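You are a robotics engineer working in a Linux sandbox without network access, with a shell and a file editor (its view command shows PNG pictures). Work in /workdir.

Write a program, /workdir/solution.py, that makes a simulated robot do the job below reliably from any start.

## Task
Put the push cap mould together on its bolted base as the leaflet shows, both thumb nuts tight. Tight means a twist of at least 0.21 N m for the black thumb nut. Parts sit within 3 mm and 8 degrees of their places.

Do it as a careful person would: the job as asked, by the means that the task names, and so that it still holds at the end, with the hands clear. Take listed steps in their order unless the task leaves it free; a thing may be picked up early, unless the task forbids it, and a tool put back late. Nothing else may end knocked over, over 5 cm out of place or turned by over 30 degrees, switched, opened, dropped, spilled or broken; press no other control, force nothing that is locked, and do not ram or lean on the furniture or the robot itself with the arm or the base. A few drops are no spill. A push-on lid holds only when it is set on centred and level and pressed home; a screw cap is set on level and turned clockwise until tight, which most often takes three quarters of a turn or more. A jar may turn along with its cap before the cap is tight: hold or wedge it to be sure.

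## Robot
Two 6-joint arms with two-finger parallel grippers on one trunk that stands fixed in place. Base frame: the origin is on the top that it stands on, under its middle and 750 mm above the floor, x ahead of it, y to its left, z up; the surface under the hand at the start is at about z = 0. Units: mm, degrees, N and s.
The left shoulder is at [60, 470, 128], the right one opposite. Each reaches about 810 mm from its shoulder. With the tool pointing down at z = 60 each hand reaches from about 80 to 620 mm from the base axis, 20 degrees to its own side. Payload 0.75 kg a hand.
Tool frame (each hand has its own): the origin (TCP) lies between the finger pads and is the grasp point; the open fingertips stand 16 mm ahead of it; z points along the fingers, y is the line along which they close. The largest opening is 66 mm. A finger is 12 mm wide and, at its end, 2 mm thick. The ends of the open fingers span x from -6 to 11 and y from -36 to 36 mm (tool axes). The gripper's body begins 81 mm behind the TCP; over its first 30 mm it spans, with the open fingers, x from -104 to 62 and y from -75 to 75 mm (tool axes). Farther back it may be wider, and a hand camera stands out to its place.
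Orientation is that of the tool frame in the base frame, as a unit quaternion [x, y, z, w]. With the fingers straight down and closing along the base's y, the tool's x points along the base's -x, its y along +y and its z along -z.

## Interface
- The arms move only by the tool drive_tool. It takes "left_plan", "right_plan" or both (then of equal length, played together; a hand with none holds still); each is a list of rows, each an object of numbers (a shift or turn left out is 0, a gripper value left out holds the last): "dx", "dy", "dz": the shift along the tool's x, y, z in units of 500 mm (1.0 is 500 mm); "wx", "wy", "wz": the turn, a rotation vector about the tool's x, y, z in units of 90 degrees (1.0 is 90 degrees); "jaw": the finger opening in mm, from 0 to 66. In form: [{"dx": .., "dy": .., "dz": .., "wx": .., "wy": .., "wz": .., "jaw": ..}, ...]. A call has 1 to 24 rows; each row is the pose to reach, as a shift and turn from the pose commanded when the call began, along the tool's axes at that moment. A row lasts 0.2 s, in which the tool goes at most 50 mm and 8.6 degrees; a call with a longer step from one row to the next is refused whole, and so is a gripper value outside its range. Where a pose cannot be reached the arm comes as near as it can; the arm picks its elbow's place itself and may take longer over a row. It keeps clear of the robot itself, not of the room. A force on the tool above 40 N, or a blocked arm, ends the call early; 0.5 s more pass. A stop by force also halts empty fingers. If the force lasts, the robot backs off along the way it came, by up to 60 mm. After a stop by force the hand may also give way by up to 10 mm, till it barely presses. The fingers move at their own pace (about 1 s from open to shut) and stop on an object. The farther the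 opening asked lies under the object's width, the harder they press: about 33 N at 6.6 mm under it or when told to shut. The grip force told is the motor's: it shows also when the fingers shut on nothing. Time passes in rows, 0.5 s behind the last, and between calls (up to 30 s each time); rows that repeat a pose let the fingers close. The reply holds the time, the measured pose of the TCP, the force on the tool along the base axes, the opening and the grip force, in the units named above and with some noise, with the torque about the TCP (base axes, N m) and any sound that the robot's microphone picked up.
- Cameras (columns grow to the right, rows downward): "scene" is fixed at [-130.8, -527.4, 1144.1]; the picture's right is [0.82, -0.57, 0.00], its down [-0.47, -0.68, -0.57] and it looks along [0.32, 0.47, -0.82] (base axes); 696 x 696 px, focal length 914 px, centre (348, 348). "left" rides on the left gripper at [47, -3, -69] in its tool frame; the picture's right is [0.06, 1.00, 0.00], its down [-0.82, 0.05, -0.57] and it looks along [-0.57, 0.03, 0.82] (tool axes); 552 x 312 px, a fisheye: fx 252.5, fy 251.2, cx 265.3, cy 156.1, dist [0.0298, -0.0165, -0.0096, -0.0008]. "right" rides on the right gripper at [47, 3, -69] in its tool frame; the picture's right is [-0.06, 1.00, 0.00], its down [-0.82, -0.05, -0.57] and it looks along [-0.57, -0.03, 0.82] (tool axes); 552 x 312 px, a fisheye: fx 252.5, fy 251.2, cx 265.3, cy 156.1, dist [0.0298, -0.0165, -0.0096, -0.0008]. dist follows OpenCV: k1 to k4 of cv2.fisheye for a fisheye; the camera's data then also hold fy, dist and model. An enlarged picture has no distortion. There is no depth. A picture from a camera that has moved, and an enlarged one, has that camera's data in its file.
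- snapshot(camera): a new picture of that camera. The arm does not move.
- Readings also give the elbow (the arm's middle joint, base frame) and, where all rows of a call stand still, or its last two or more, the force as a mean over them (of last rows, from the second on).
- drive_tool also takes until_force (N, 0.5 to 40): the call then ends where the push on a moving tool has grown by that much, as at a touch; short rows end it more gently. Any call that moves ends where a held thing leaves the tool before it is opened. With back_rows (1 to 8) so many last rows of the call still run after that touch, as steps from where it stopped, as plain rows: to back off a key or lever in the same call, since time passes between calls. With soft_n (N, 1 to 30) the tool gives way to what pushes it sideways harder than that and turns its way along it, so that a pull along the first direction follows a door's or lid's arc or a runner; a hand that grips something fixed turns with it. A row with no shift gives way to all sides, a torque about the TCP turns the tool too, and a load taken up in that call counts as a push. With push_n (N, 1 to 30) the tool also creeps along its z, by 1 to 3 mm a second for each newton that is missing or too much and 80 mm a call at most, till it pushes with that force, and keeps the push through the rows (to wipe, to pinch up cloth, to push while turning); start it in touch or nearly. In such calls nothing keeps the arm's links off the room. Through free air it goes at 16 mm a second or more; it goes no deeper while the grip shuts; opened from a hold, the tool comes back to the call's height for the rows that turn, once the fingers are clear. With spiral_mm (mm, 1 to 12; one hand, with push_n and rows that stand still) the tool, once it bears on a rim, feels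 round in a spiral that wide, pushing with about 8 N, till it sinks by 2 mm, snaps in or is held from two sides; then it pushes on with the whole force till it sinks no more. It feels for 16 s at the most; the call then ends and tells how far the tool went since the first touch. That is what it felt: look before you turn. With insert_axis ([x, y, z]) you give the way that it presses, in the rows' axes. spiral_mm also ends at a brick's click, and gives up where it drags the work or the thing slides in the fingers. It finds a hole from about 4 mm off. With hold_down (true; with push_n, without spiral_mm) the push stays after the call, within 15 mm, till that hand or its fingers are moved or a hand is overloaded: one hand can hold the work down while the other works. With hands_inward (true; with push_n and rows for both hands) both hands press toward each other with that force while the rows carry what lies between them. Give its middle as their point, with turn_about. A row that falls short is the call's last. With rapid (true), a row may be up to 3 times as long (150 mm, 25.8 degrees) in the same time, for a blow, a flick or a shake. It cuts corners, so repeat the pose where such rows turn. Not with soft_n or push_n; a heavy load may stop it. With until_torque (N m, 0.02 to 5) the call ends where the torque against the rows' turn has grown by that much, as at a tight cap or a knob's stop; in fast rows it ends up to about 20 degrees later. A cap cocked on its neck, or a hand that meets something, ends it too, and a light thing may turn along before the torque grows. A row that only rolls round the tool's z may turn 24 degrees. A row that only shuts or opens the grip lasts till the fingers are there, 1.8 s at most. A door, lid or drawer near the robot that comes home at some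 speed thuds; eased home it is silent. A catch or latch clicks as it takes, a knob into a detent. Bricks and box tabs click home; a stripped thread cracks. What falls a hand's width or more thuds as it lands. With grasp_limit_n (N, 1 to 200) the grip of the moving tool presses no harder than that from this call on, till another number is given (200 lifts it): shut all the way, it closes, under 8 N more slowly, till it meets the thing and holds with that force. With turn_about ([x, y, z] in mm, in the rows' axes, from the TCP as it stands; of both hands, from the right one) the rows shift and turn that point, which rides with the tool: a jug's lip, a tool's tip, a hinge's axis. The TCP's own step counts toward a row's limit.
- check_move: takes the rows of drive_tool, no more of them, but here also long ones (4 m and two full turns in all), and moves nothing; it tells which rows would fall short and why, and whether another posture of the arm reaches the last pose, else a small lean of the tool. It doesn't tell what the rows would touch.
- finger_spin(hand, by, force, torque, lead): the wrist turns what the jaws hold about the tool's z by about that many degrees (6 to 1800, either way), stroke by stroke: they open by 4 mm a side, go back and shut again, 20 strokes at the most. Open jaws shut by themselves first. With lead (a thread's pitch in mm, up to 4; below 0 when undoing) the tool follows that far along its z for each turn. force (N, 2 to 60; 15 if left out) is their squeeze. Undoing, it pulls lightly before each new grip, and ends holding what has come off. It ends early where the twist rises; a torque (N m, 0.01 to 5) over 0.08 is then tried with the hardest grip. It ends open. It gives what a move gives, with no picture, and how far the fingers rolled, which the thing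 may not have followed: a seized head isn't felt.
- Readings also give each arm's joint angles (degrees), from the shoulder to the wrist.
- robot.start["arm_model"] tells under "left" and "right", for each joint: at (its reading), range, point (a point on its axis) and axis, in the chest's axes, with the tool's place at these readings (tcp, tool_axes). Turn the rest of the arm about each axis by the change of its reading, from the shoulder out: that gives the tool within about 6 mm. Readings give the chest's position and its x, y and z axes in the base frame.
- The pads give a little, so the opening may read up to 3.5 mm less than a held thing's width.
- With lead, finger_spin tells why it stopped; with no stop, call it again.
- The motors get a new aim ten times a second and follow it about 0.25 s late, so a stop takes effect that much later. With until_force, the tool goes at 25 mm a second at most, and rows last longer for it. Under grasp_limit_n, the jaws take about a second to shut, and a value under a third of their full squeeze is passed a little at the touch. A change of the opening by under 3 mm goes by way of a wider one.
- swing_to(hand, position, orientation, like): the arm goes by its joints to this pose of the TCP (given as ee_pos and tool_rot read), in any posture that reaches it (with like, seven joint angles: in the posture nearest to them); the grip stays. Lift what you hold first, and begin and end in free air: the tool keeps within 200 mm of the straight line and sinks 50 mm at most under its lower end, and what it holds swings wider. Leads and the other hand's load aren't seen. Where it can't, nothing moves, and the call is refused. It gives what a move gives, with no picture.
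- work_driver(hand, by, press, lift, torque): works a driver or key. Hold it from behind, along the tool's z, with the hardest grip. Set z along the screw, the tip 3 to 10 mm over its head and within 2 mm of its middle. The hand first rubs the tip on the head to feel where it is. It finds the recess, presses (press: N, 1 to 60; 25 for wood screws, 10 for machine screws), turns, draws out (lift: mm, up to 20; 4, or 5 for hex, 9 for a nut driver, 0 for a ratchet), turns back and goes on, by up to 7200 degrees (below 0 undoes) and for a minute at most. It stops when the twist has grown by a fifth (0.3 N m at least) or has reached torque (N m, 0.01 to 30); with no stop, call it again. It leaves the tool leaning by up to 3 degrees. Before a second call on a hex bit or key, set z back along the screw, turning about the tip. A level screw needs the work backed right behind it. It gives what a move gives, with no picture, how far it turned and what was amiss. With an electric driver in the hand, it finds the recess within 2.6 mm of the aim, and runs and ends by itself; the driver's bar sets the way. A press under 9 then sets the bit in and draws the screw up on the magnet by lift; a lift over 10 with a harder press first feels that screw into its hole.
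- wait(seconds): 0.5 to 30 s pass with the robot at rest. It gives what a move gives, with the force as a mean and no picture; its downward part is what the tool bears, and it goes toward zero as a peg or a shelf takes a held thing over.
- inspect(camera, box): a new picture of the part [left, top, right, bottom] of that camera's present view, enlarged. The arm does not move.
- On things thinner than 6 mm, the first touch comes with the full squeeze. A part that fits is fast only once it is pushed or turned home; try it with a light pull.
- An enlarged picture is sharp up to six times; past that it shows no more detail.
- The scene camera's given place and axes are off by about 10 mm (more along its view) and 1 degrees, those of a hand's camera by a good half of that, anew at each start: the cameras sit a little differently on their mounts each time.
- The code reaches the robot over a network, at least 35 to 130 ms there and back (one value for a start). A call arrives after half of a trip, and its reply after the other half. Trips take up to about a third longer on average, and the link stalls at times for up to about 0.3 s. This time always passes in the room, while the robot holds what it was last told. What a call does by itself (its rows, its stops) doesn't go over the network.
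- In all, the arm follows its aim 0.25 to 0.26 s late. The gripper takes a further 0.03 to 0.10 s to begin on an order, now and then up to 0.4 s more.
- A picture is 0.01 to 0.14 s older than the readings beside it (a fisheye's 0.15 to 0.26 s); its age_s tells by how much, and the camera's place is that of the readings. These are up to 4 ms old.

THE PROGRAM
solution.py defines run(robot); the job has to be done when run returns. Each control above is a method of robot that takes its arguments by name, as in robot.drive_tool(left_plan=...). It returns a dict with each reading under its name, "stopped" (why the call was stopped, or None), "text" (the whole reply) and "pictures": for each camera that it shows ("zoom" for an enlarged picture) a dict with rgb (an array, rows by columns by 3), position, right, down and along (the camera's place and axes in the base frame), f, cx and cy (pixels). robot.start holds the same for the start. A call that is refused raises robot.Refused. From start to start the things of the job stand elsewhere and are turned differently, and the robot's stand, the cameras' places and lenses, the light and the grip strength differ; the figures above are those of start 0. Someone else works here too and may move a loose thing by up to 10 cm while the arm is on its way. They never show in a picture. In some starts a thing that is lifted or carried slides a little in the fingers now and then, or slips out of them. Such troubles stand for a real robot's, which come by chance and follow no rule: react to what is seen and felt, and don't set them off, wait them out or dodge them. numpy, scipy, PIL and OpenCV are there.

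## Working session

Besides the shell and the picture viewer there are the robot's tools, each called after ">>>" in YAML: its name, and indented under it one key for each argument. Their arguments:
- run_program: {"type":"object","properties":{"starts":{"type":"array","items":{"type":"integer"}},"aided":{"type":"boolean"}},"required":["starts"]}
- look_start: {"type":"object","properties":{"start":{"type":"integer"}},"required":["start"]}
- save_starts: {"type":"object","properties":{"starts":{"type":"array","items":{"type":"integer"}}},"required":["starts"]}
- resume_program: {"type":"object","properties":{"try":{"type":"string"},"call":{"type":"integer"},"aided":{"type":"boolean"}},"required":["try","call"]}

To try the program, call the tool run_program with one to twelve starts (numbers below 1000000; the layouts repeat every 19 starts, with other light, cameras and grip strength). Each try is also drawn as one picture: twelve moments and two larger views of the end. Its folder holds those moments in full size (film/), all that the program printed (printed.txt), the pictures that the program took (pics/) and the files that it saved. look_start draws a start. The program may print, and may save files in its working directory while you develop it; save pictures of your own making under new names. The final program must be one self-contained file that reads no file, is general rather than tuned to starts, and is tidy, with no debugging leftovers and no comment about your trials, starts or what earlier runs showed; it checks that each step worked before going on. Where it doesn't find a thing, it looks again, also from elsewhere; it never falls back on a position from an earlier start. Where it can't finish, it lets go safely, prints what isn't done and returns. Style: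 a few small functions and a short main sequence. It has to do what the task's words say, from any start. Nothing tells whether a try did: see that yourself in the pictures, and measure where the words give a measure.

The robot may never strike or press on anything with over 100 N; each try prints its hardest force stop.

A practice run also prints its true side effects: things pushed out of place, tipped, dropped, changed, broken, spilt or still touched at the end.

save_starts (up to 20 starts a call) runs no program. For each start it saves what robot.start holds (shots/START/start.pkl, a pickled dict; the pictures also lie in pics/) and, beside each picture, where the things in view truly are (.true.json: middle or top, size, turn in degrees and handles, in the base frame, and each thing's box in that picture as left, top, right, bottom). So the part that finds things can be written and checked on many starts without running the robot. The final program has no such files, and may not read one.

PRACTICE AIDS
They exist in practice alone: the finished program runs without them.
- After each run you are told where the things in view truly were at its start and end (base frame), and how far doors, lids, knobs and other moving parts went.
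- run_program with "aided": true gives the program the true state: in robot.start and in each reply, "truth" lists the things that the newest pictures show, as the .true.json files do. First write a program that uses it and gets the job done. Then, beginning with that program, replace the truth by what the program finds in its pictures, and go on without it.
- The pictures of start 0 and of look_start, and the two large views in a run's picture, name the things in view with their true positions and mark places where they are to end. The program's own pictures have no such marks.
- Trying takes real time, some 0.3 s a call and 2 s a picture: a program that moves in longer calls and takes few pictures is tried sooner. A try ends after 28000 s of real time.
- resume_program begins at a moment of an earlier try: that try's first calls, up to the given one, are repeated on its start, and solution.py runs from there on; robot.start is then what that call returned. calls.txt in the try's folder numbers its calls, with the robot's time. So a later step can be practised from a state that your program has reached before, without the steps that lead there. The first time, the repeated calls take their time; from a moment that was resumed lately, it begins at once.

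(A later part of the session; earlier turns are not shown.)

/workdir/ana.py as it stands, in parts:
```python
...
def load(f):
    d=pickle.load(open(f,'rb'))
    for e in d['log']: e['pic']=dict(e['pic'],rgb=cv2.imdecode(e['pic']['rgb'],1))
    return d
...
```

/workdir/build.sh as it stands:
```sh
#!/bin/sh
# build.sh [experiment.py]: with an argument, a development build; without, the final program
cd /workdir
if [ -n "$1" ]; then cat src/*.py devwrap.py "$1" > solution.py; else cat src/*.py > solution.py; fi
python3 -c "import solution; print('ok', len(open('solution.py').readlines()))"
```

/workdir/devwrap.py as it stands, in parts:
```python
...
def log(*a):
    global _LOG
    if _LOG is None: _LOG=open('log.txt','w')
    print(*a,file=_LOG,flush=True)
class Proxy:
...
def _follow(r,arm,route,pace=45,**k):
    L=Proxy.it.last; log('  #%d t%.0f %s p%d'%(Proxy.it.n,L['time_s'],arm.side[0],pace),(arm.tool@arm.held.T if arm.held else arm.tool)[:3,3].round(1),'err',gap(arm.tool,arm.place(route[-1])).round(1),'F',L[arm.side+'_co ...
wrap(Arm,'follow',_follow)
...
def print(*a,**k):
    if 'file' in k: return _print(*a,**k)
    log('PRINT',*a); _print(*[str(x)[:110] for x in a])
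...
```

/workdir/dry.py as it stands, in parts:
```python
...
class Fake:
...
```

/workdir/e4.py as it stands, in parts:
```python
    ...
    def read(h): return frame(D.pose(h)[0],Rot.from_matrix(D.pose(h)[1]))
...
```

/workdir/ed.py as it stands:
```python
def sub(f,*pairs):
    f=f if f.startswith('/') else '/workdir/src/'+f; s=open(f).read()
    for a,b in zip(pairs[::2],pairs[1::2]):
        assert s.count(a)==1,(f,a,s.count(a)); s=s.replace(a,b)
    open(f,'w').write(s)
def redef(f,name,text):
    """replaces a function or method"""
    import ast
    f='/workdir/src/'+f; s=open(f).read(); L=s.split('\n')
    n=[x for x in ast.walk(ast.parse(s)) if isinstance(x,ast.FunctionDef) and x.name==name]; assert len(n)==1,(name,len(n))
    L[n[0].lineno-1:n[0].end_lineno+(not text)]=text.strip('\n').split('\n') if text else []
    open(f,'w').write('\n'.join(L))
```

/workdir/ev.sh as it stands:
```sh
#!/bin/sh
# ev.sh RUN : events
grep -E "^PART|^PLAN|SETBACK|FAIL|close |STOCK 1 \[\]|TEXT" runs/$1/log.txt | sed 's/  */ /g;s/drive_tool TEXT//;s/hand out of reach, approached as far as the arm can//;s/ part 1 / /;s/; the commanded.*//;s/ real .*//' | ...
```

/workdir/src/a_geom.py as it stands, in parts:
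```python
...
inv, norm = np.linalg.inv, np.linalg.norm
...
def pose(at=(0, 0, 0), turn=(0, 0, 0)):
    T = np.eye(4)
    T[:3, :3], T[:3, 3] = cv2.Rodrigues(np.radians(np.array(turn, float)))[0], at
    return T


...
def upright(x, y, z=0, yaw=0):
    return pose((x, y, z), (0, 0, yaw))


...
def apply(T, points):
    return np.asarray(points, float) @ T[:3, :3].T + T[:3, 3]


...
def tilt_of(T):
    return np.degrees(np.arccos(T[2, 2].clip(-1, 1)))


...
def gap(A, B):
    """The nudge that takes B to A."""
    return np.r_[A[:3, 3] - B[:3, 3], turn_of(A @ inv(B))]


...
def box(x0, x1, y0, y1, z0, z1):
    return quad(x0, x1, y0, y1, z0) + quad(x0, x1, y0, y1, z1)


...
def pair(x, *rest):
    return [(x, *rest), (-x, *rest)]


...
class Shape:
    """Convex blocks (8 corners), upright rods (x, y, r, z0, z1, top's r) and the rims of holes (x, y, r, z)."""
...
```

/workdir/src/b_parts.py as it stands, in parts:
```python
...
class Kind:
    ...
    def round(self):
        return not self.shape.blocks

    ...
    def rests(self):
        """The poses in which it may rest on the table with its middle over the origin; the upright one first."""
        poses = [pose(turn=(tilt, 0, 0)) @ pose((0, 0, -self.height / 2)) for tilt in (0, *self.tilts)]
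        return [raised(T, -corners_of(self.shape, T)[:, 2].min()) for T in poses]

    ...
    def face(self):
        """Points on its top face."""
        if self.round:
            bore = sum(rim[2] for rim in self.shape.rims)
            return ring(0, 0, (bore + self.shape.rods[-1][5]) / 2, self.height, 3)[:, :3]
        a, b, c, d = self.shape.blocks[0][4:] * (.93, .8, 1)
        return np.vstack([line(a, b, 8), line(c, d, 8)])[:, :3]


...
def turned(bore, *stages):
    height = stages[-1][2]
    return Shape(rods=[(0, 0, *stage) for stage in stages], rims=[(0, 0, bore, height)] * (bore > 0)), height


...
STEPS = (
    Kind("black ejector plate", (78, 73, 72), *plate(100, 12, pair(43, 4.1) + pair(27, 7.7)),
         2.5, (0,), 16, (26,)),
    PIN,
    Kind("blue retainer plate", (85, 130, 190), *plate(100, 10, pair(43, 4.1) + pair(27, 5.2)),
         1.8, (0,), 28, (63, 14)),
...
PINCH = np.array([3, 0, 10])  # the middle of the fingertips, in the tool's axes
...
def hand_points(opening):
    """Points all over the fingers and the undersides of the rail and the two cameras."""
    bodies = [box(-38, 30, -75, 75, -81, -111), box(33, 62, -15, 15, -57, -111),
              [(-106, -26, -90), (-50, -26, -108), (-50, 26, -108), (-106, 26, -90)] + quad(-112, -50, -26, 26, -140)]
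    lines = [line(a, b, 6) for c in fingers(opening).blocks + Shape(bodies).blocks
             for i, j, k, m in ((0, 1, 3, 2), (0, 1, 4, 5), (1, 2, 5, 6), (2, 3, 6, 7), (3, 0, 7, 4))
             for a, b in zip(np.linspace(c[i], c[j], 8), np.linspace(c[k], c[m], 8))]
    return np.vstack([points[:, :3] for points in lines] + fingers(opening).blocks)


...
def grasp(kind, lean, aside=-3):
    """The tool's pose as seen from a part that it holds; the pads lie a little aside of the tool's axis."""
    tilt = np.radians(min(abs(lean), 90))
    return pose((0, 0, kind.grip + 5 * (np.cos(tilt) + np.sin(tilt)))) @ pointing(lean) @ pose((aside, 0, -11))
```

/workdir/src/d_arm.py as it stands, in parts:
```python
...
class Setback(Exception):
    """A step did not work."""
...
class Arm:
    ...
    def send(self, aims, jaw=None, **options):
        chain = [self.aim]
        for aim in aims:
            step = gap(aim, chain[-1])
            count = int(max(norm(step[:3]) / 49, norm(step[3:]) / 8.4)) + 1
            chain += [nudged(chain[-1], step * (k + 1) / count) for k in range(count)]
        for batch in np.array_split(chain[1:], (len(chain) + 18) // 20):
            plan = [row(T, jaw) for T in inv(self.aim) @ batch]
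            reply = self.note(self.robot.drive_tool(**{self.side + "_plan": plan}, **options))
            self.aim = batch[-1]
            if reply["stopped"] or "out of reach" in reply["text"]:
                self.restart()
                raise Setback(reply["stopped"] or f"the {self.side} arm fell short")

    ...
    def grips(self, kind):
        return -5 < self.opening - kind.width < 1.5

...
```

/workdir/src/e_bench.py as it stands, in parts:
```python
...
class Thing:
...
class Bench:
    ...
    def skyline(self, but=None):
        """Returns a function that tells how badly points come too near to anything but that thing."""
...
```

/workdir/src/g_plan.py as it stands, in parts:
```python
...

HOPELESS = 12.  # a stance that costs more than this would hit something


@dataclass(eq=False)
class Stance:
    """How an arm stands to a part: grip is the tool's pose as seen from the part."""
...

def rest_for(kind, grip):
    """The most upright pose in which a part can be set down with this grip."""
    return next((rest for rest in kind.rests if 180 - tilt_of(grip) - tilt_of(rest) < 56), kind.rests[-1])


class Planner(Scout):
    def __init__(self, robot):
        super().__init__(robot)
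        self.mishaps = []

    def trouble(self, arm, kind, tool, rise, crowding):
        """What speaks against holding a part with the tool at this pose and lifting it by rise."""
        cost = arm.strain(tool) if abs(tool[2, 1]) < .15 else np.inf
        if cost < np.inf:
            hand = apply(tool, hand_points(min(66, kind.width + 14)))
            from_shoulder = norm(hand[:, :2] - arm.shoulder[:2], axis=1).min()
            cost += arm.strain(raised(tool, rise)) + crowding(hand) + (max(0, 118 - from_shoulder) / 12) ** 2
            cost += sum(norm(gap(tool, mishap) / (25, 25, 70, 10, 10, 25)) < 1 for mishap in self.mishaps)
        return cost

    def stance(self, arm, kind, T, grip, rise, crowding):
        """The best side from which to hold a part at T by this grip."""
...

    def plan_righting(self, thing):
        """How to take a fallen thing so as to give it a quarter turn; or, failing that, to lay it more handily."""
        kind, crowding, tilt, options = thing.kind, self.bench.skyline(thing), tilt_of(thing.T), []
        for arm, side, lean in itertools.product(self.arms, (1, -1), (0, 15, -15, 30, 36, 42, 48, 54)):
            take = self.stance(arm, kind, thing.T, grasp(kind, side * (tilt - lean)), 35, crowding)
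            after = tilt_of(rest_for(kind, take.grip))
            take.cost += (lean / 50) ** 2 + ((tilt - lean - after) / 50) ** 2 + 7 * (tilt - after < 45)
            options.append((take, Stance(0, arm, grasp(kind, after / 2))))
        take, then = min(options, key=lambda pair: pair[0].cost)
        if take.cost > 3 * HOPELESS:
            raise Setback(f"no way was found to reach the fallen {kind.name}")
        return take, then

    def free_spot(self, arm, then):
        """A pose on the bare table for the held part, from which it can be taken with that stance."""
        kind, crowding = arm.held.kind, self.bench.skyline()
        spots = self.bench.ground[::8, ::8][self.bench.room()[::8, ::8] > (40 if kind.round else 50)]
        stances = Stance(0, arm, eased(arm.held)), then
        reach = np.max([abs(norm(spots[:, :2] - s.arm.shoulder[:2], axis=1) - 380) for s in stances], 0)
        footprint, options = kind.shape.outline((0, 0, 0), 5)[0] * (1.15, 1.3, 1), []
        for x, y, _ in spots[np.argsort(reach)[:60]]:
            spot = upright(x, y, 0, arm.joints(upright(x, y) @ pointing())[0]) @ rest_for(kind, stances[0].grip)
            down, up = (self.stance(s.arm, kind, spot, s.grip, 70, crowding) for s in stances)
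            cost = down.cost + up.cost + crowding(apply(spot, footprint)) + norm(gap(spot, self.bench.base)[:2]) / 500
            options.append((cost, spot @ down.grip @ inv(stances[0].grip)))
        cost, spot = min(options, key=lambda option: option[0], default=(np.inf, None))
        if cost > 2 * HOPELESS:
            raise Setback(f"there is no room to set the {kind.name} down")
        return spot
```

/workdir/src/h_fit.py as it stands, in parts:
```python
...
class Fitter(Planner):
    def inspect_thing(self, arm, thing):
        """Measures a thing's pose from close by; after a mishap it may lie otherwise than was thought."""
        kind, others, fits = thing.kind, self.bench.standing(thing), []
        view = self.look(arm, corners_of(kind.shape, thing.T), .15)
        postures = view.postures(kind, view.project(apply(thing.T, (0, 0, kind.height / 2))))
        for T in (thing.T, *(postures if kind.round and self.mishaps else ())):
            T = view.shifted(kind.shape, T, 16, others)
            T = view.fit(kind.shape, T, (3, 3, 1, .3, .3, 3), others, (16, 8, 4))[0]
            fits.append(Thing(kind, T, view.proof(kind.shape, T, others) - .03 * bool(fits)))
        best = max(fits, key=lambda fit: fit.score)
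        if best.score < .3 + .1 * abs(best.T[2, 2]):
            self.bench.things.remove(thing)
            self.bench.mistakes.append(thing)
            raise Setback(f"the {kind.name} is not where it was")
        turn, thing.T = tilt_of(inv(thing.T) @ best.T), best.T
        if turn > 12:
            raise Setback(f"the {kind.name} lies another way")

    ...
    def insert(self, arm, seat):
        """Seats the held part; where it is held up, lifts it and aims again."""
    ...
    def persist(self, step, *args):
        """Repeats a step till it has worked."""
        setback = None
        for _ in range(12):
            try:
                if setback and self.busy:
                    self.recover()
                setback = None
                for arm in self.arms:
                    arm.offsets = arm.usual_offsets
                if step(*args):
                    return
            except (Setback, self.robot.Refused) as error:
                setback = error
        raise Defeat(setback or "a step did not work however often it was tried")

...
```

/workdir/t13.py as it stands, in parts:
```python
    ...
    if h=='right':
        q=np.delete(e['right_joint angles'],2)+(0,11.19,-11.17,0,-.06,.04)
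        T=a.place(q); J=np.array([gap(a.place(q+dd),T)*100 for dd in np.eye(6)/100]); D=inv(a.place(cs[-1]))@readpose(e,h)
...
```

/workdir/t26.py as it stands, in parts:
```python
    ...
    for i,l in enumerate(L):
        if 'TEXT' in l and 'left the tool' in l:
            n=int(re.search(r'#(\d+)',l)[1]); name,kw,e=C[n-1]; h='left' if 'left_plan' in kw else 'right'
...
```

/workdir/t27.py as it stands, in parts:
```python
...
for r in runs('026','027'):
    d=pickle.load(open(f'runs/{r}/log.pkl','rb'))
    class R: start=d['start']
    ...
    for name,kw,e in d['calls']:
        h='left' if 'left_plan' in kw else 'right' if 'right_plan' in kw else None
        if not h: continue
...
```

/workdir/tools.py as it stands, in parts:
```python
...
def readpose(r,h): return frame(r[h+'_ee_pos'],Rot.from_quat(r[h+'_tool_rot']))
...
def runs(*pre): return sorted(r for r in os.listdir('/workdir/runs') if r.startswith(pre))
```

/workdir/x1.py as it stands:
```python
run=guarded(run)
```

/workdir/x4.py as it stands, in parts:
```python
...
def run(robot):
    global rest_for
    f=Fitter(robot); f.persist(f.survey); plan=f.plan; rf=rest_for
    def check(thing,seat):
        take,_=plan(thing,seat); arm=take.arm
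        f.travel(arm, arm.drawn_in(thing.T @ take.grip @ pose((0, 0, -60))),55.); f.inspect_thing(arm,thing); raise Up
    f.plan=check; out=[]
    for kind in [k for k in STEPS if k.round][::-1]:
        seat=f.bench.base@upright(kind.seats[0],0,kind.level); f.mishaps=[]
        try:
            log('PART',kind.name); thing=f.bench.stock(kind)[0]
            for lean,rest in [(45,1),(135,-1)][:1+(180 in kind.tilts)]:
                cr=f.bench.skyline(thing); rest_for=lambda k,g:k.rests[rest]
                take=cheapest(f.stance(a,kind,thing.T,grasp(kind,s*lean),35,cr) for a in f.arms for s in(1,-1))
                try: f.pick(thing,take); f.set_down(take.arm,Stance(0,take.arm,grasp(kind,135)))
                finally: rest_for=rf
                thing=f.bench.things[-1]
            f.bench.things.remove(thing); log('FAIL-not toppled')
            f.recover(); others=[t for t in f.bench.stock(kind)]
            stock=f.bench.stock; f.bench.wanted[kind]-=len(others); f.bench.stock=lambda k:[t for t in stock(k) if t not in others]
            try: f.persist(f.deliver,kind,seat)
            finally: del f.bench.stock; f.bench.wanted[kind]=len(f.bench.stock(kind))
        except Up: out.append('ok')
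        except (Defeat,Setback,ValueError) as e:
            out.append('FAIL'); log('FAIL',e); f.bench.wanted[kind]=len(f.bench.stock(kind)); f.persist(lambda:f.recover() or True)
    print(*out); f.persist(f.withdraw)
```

```bash
cd /workdir; for s in 31 19 23; do echo == $s; ./ev.sh 029_start$s 100 9 | grep -v "^ #" | sed 's/ d \[.*//;s/FAIL-not //;s/PLAN [a-z ]*/P/;s/STOCK 1 \[\][a-z ]*/S/;s/SETBACK/!/' | tr '\n' ' ' | sed 's/PART/\n/g'; echo; done | cut -c1-620
```

```text
== 31

 black thumb nut  close 0.64 [374.3 -70.8 0.9] t0  close 0.57 [ 233.6 -115.4 13.2] t90 toppled S[ 220. -101.] t180 0.84; P[ 220. -101. 15.] tilt 180 left c1.7 lean144  close 0.56 [ 220.2 -102.8 15.9] t180 P[ 47. 120. 14.] tilt 90 left c2.7 lean-54  close 0.60 [ 45.6 108.4 15.4] t90 P[220. 120. 0.] left c0.2 lean-12 None  close 0.78 [222.4 115.3 -1.4] t0 
 steel sprue bush  close 0.78 [ 389.4 -379.2 1. ] t0 ! #177 stopped in row 11 (right hand): the force on the tool passed its limit at 47 N (the rea FAIL stopped in row 11 (right hand): the force on the tool passed its limit at 47 N (the readings ar 
 brass guide bush  close 0.83 [152.5 -56.3 0.3] t1 ! #200 the right arm fell short FAIL the right arm fell short 
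 copper core  close 0.86 [ 271.8 -293.5 0.7] t0  close 0.65 [ 30.4 -118.2 17.1] t108 ! #228 the fingers missed the copper core FAIL the fingers missed the copper core 
 grey spacer  close 0.82 [ 340.8 -152.6 0.4] t1 toppled S[ 62. 140.] t90 0.67; P[ 62. 140. 12.] tilt 90 left c3.1 lean-36 ! #257 the grey spacer lies another way  close 0.82 [ 18.1 140.4 12.2] t89 P[ 18. 140. 12.] tilt 89 left c2.4 lean-53 ! #262 the grey spacer lies another way  close 0.87 [ 61.9 138.4 12.5] t90 P[ 62. 138. 13.] tilt 90 left c3.1 lean-36 ! #267 the grey spacer lies another way  close 0.83 [ 18. 140.5 12.4] t89 P[ 18. 140. 12.] tilt 89 left c2.4 lean-53 ! #272 the grey spacer lies another way  close 0.88 [ 61.9 138.3 12.2] t91 P[ 62. 138. 12.] tilt 91 left c3.1 lean-37 ! #277 the grey spacer lies
 red buffer  close 0.88 [422.3 122. 0.8] t1 toppled S[ 403. -410.] t90 0.73; P[ 403. -410. 10.] tilt 90 right c2.6 lean-54 ! #340 the red buffer lies another way  close 0.83 [ 397.3 -389.5 8.9] t89 P[ 397. -390. 9.] tilt 89 right c2.5 lean-53  close 0.80 [ 397.1 -388. 8.8] t89 P[ 160. -100. 0.] left c0.2 lean-12 None  close 0.92 [163.1 -99.7 0.7] t0 
 ejector pin  close 0.55 [ 480.4 -201.9 4.2] t0 toppled S[ 329. -164.] t92 0.51; P[ 329. -164. 6.] tilt 92 left c3.2 lean50 ! #392 the ejector pin lies another way  close 0.74 [ 276.7 -124.4 7. ] t91 P[ 277. -124. 7.] tilt 91 right c3.2 lean55  close 0.60 [ 271.6 -120.8 6.9] t91 P[ 100. -120. 0.] left c0.5 lean-12 None  close 0.75 [ 101.3 -121.7 -0.2] t0 PRINT ok FAIL FAIL FAIL FAIL ok ok 
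== 19

 black thumb nut  close 0.82 [185.6 56.6 -1.7] t0  close 0.51 [ 4.4 116.5 13.9] t90 toppled S[159. 79.] t180 0.79; P[159. 79. 15.] tilt 180 left c1.7 lean-144  close 0.77 [158.7 79.5 14.4] t179 P[147. 122. 14.] tilt 90 left c3.0 lean-54  close 0.59 [148.5 125.9 13.3] t90 P[120. 80. 0.] right c0.1 lean-0 None  close 0.77 [121.7 77.1 -2.2] t1 
 steel sprue bush  close 0.69 [ 150.3 -137.7 -0.6] t0  close 0.65 [ 370.9 -227.6 5.3] t75 ! #168 stopped in row 5 (right hand): the force on the tool passed its limit at 44 N (the read FAIL stopped in row 5 (right hand): the force on the tool passed its limit at 44 N (the readings are 
 brass guide bush  close 0.75 [482.6 -54.5 0.6] t1 ! #192 stopped in row 18 (left hand): the force on the tool passed its limit at 44 N (the read FAIL stopped in row 18 (left hand): the force on the tool passed its limit at 44 N (the readings are 
 copper core  close 0.79 [368.5 -92.4 2. ] t1 ! #207 stopped in row 8 (right hand): the force on the tool passed its limit at 44 N (the read FAIL stopped in row 8 (right hand): the force on the tool passed its limit at 44 N (the readings are 
 grey spacer  close 0.83 [379.4 167.1 0.4] t0 toppled S[ 99. 143.] t90 0.61; P[ 99. 143. 12.] tilt 90 left c2.5 lean-54 ! #240 the grey spacer lies another way  close 0.84 [ 55.5 139.1 11.6] t91 P[ 56. 139. 12.] tilt 91 left c2.6 lean-55 ! #245 the grey spacer lies another way  close 0.87 [ 99.3 139.8 12.4] t91 P[ 99. 140. 12.] tilt 91 left c2.5 lean-55 ! #250 the grey spacer lies another way  close 0.84 [ 55.3 139. 11.3] t91 P[ 55. 139. 11.] tilt 91 left c2.6 lean-55 ! #255 the grey spacer lies another way  close 0.87 [ 99.3 140.2 12.3] t91 P[ 99. 140. 12.] tilt 91 left c2.5 lean-55 ! #260 the grey spacer lies a
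 red buffer  close 0.92 [197.8 120.3 -0.6] t0 toppled S[-14. 121.] t90 0.79; P[-14. 121. 10.] tilt 90 left c2.7 lean-54 ! #322 the red buffer lies another way  close 0.81 [ 7.6 117.9 9.7] t89 P[ 8. 118. 10.] tilt 89 left c2.5 lean-53  close 0.80 [ 8.9 118.5 8.1] t89 P[200. 100. 0.] left c0.0 lean-0 None  close 0.93 [199.6 97. 0.4] t0 
 ejector pin  close 0.49 [ 478.1 -148.2 3.6] t0 toppled S[ 408. -267.] t92 0.47; P[ 408. -267. 6.] tilt 92 right c2.7 lean-56  close 0.74 [ 406.9 -268.2 5.7] t92 P[ 280. -160. 0.] right c0.2 lean-12 None  close 0.77 [ 281.6 -154.7 -0.5] t0 PRINT ok FAIL FAIL FAIL FAIL ok ok 
== 23

 black thumb nut  close 0.82 [283.1 -12. -1.1] t0  close 0.57 [362.9 303.6 13.4] t90 toppled S[300. 120.] t180 0.99; P[300. 120. 15.] tilt 180 left c1.7 lean-144  close 0.89 [300. 120.1 15.4] t179 P[364. 286. 14.] tilt 90 left c2.7 lean-54  close 0.64 [368.2 287.4 14.2] t90 P[300. 120. 0.] left c0.0 lean-0 None  close 0.83 [302. 119.2 -1.5] t1 
 steel sprue bush  close 0.63 [ 251.1 -278.5 0.6] t1  close 0.64 [ 6.9 -99.4 7.7] t75 ! #175 the right arm fell short FAIL the right arm fell short 
 brass guide bush  close 0.79 [161.9 -99.1 -0.5] t0  close 0.63 [ 422.1 -470.3 9.4] t80 ! #201 stopped in row 4 (right hand): the force on the tool passed its limit at 40 N (the read FAIL stopped in row 4 (right hand): the force on the tool passed its limit at 40 N (the readings are 
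 copper core  close 0.80 [101.9 -51.1 0.3] t0 ! #217 stopped in row 8 (right hand): the arm was blocked FAIL stopped in row 8 (right hand): the arm was blocked 
 grey spacer  close 0.73 [ 98. -211.8 -0.2] t0 toppled S[ 424. -523.] t90 0.74; P[ 424. -523. 12.] tilt 90 right c3.2 lean54 ! #252 the grey spacer lies another way  close 0.81 [ 415.9 -561.7 10.3] t90 P[ 416. -562. 10.] tilt 90 right c3.5 lean54 ! #257 the grey spacer lies another way  close 0.91 [ 425. -523.1 12.4] t90 P[ 425. -523. 12.] tilt 90 right c3.2 lean54 ! #262 the grey spacer lies another way  close 0.80 [ 415.9 -561.9 10.5] t90 P[ 416. -562. 11.] tilt 90 right c3.5 lean54 ! #267 the grey spacer lies another way  close 0.90 [ 425. -523.1 12.8] t90 P[ 425. -523. 13.] tilt 90 right c3.2 lean54 ! #272 th
 red buffer  close 0.91 [427.6 396.6 0.4] t1 toppled S[363. 289.] t90 0.87; P[363. 289. 10.] tilt 90 left c2.7 lean-54 ! #335 the red buffer lies another way  close 0.86 [351. 271.4 9.6] t89 P[351. 271. 10.] tilt 89 left c2.4 lean-53 ! #340 the red buffer lies another way  close 0.85 [361.8 289.3 9.7] t89 P[362. 289. 10.] tilt 89 left c2.7 lean-53 ! #345 the red buffer lies another way  close 0.85 [350.7 271.7 9.8] t89 P[351. 272. 10.] tilt 89 left c2.4 lean-53 ! #350 the red buffer lies another way  close 0.85 [362. 289.3 9.4] t89 P[362. 289. 9.] tilt 89 left c2.7 lean-53 ! #355 the red buffer lies another way  
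 ejector pin  close 0.59 [ 373.9 -202. 4.1] t0 toppled S[ 469. -420.] t92 0.50; P[ 469. -420. 6.] tilt 92 right c2.6 lean-56 ! #418 the ejector pin lies another way  close 0.44 [ 457.8 -349.4 6.4] t92 P[ 458. -349. 6.] tilt 92 right c2.7 lean-50  close 0.77 [ 454. -349.2 5.7] t92 P[ 80. -80. 0.] left c0.3 lean-12 None  close 0.82 [ 82. -79.6 0.3] t0 PRINT ok FAIL FAIL FAIL FAIL FAIL ok 
```

```bash
cd /workdir; cat > t32.py <<'EOF'
# state at stops
import sys,re
from tools import *
for r in runs(*sys.argv[1:]):
    C=pickle.load(open(f'runs/{r}/log.pkl','rb'))['calls']; k=0
    for n,(name,kw,e) in enumerate(C,1):
        if name=='drive_tool' and (e['stopped'] and 'left the tool' not in e['stopped'] or 'out of reach' in e['text']):
            k+=1
            if k>6: break
            h='left' if 'left_plan' in kw else 'right'; T=readpose(e,h); H=hand_points(30); P=apply(T,H); i=P[:,2].argmin()
            print(r[9:],n,h[0],T[:3,3].round(),'z',T[:3,2].round(2),'low',H[i].round(),P[i].round(),'q',np.round(e[h+'_joint angles']),'F',np.round(e[h+'_contact_force']),re.sub(r'.*\(row \d+: ','',e['text'].split('\n')[-1])[:60] if not e['stopped'] else '')
EOF
python3 t32.py 029 | sed 's/  */ /g;s/\. / /g'
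```

```text
19 168 r [ 375 -236 38.] z [ 0.51 -0.69 -0.52] low [-106 -23 -90.] [ 312 -118 -6.] q [ 60 33 0 101 -52 84 -44.] F [-0 0 0.] 
19 192 l [411 511 83.] z [ 0.05 -0.81 -0.58] low [-106 23 -90.] [396 647 47.] q [-31 21 0 108 46 86 36.] F [-4 -1 3.] 
19 207 r [ 392 -316 48.] z [-0.38 0.8 -0.47] low [-106 -23 -90.] [ 432 -441 -5.] q [ -1 30 0 106 53 86 35.] F [-3 0 3.] 
23 175 r [ -7 -92 40.] z [ 0.84 0.14 -0.52] low [-106 23 -90.] [-135 -130 -4.] q [124 31 0 103 -52 83 -38.] F [-8 5 -1.] chest axes: [[1.0, 0.0, 0.0], [0.0, 1.0, 0.0], [0.0, 0.0, 1.
23 201 r [ 432 -478 26.] z [ 0 -0.81 -0.59] low [-106 23 -90.] [ 415 -342 -7.] q [ 22 29 0 108 -50 77 -37.] F [-1 -1 2.] 
23 217 r [ 379 -689 39.] z [ 0.47 0.71 -0.52] low [-106 -23 -90.] [ 290 -788 -5.] q [-58 32 0 102 51 84 40.] F [ 0 -0 3.] 
31 177 r [ 423 -425 85.] z [-0.01 -0.86 -0.51] low [-106 23 -90.] [ 404 -293 40.] q [ 31 26 0 101 -47 92 -41.] F [-0 -0 1.] 
31 200 r [ 171 -119 71.] z [ 0.73 -0.35 -0.59] low [-106 23 -90.] [ 40 -80 39.] q [ 95 26 0 102 -44 88 -43.] F [0 2 4.] stops so far: 1, the hardest at 47 N
```

```bash
cd /workdir; cat > /tmp/e.py <<'EOF'
from ed import *
sub('b_parts.py','''rims=[(0, 0, bore, height)] * (bore > 0)), height''','''rims=[(0, 0, bore, z) for z in (0, height) if bore]), height''',
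'''    return Shape(rods=[(0, 0, *stage) for stage in stages], rims=''','''    return Shape((), [(0, 0, *stage) for stage in stages], ''',
'bore = sum(rim[2] for rim in self.shape.rims)','bore = sum(rim[2] for rim in self.shape.rims[:1])',
'box(33, 62, -15, 15, -57, -111)','box(33, 59, -15, 15, -61, -111)')
sub('d_arm.py','self.opening - kind.width < 1.5','self.opening - kind.width < 9')
sub('g_plan.py','''def rest_for(''','''def grounding(tool):
    """How badly a leaning hand's cameras come too near to the table."""
    points = hand_points(40)
    return (max(0, 12 - apply(tool, points[points[:, 2] < -40])[:, 2].min()) / 6) ** 2


def rest_for(''','''(max(0, 118 - from_shoulder) / 12) ** 2
            cost += sum(norm(gap(tool, mishap) / (25, 25, 70, 10, 10, 25)) < 1 for mishap in self.mishaps)
''','''(max(0, 118 - from_shoulder) / 12) ** 2
            cost += grounding(tool) + sum(norm(gap(tool, T) / (25, 25, 70, 10, 10, 25)) < 1 for T in self.mishaps)
''','''            after = tilt_of(rest_for(kind, take.grip))
            take.cost += (lean / 50) ** 2 + ((tilt - lean - after) / 50) ** 2 + 7 * (tilt - after < 45)
            options.append((take, Stance(0, arm, grasp(kind, after / 2))))
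''','''            rest = rest_for(kind, take.grip)
            take.cost += (lean / 60) ** 2 + grounding(rest @ take.grip) + 10 * (tilt - tilt_of(rest) < 45)
            options.append((take, Stance(0, arm, grasp(kind, -tilt_of(rest) / 1.7))))
''','(0, 15, -15, 30, 36, 42, 48, 54)','(0, 15, -15, *range(30, 60, 4))')
sub('h_fit.py','.03 * bool(fits)','.07 * bool(fits)','for _ in range(12):','for _ in range(16):')
EOF
python3 - <<'EOF'
import sys; sys.path.insert(0,'/workdir'); exec(open('/tmp/e.py').read())
EOF
cat > t33.py <<'EOF'
from dry import *
P=Proxy(Fake(0)); f=Fitter(P); f.bench.base=upright(305,50,0,90)
for k in STEPS:
    for rest in k.rests[1:]:
        o=[]
        for yaw in range(0,360,60):
            t,_=f.plan_righting(Thing(k,upright(330,-300,0,yaw)@rest)); o.append('%.1f/%.0f>%.0f'%(t.cost,np.degrees(np.arctan2(t.grip[2,0],-t.grip[2,2])),tilt_of(rest_for(k,t.grip))))
        print(k.name[-9:],round(tilt_of(rest)),*o)
EOF
python3 t33.py; ./build.sh x1.py
```

```text
ector pin 92 2.1/-54>0 0.8/-54>0 0.4/-54>0 0.8/-54>0 2.0/-54>0 10.0/92>92
ed buffer 90 2.2/-52>0 0.8/-52>0 0.4/-52>0 0.8/-52>0 2.1/-52>0 10.0/90>90
ey spacer 90 2.1/-52>0 0.8/-52>0 0.4/-52>0 0.8/-52>0 2.0/-52>0 10.0/90>90
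pper core 107 10.2/107>107 8.5/49>0 10.0/-107>107 8.5/49>0 10.2/107>107 10.0/107>107
pper core 180 10.0/180>180 1.7/146>107 0.3/-150>107 1.6/150>107 10.0/180>180 10.0/180>180
uide bush 80 1.5/-50>0 0.6/-50>0 0.3/-50>0 0.5/-50>0 1.4/-50>0 10.0/81>80
uide bush 180 10.0/180>180 10.0/180>180 5.5/-134>80 10.0/180>180 10.0/180>180 10.0/180>180
prue bush 75 1.5/-45>0 0.6/-45>0 0.3/-45>0 0.5/-45>0 1.4/-45>0 10.0/75>75
prue bush 90 2.1/-52>0 0.8/-52>0 0.4/-52>0 0.8/-52>0 2.0/-52>0 10.0/90>75
prue bush 180 10.0/180>180 8.4/134>90 0.4/-142>90 10.0/180>180 10.0/180>180 10.0/180>180
thumb nut 90 2.4/-52>0 1.0/-48>0 0.5/-48>0 0.9/-48>0 2.2/-52>0 10.0/90>90
thumb nut 180 10.0/180>180 2.4/130>90 0.4/-142>90 10.0/180>180 10.0/180>180 10.0/180>180
ok 1479
```

```bash
cd /workdir; cat > /tmp/e.py <<'EOF'
from ed import *
redef('g_plan.py','eased','''
def rest_for(kind, grip):
    """The most upright pose in which a part can be set down with this grip."""
    return next((rest for rest in kind.rests if 180 - tilt_of(grip) < tilt_of(rest) + 66), kind.rests[-1])


def eased(held):
    """The grip with which to set a held part down: where it hangs too steeply, the table turns it back."""
    grip, lean = inv(held.T), np.degrees(np.arctan2(held.T[0, 2], -held.T[2, 2]))
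    limit = tilt_of(rest_for(held.kind, grip)) + (52 if held.kind.round else 20)
    return grip @ pose(PINCH, (0, np.clip(lean, -limit, limit) - lean, 0)) @ pose(-PINCH)
''')
sub('g_plan.py','''def rest_for(kind, grip):
    """The most upright pose in which a part can be set down with this grip."""
    return next((rest for rest in kind.rests if 180 - tilt_of(grip) - tilt_of(rest) < 56), kind.rests[-1])


''','')
redef('g_plan.py','plan_righting','''
    def plan_righting(self, thing):
        """How to take a fallen thing so as to give it a quarter turn; or, failing that, to lay it more handily."""
        kind, crowding, tilt, options = thing.kind, self.bench.skyline(thing), tilt_of(thing.T), []
        for arm, side, lean in itertools.product(self.arms, (1, -1), (0, 15, -15, *range(30, 60, 4))):
            take = self.stance(arm, kind, thing.T, grasp(kind, side * (tilt - lean)), 35, crowding)
            rest, grip = rest_for(kind, take.grip), eased(Thing(kind, inv(take.grip)))
            put = self.stance(arm, kind, upright(*arm.shoulder[:2] + (HANDY, 0)) @ rest, grip, 35, lambda points: 0)
            take.cost += put.cost + norm(gap(grip, take.grip)[3:]) / 4 + HOPELESS * (tilt - tilt_of(rest) < 45)
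            options.append((take, Stance(0, arm, grasp(kind, -tilt_of(rest) / 1.65))))
        take, then = min(options, key=lambda pair: pair[0].cost)
        if take.cost > 3 * HOPELESS:
            raise Setback(f"no way was found to reach the fallen {kind.name}")
        return take, then
''')
sub('g_plan.py','''would hit something
''','''would hit something
HANDY = 380.    # the distance from its shoulder at which an arm works best
''','axis=1) - 380)','axis=1) - HANDY)')
EOF
python3 - <<'EOF'
import sys; sys.path.insert(0,'/workdir'); exec(open('/tmp/e.py').read())
EOF
python3 t33.py; ./build.sh x1.py; timeout 500 python3 dry.py 3 2>&1 | tail -3
```

```text
ector pin 92 2.9/50>0 1.6/46>0 1.6/-50>0 1.5/46>0 2.7/50>0 12.4/92>92
ed buffer 90 3.2/44>0 1.7/40>0 1.4/-48>0 1.6/40>0 3.0/44>0 12.4/90>90
ey spacer 90 2.7/48>0 1.5/48>0 1.4/-48>0 1.5/48>0 2.5/48>0 12.4/90>90
pper core 107 6.7/-65>0 5.2/-65>0 4.7/-65>0 5.1/-65>0 6.5/-65>0 12.4/107>107
pper core 180 1.5/-142>107 1.5/-142>107 1.5/-142>107 1.5/-142>107 1.5/-142>107 1.5/-142>107
uide bush 80 1.9/46>0 1.4/46>0 1.4/-38>0 1.4/46>0 1.9/46>0 6.1/66>0
uide bush 180 3.8/-138>80 3.8/-138>80 3.8/-138>80 3.8/-138>80 3.8/-138>80 3.8/-138>80
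prue bush 75 1.6/45>0 1.3/45>0 1.3/-33>0 1.3/45>0 1.6/45>0 4.0/60>0
prue bush 90 2.7/48>0 1.5/48>0 1.4/-48>0 1.5/48>0 2.5/48>0 12.4/75>75
prue bush 180 2.2/-142>90 2.2/-142>90 2.2/-142>90 2.2/-142>90 2.2/-142>90 2.2/-142>90
thumb nut 90 3.4/40>0 1.7/40>0 1.4/-48>0 1.6/40>0 3.1/40>0 12.4/90>90
thumb nut 180 2.1/-138>90 2.1/-138>90 2.1/-138>90 2.1/-138>90 2.1/-138>90 2.1/-138>90
ok 1482

S 3 pla l6 0.1 ; pin r-12 0.2 ; pin r-28 1.3 ; pla l6 0.2 ; buf l0 0.0 ; buf l0 0.0 ; spa r0 0.0 ; spa l0 0.0 ; pla l0 0.2 ; cor r-12 0.2 ; cor r-20 0.7 ; pla l0 0.0 ; bus r0 0.0 ; bus r0 0.0 >; bus l0 0.0 ; bus r-12 0.2 ; nut r0 0.0 ; calls 449 t 652 cpu 12
```

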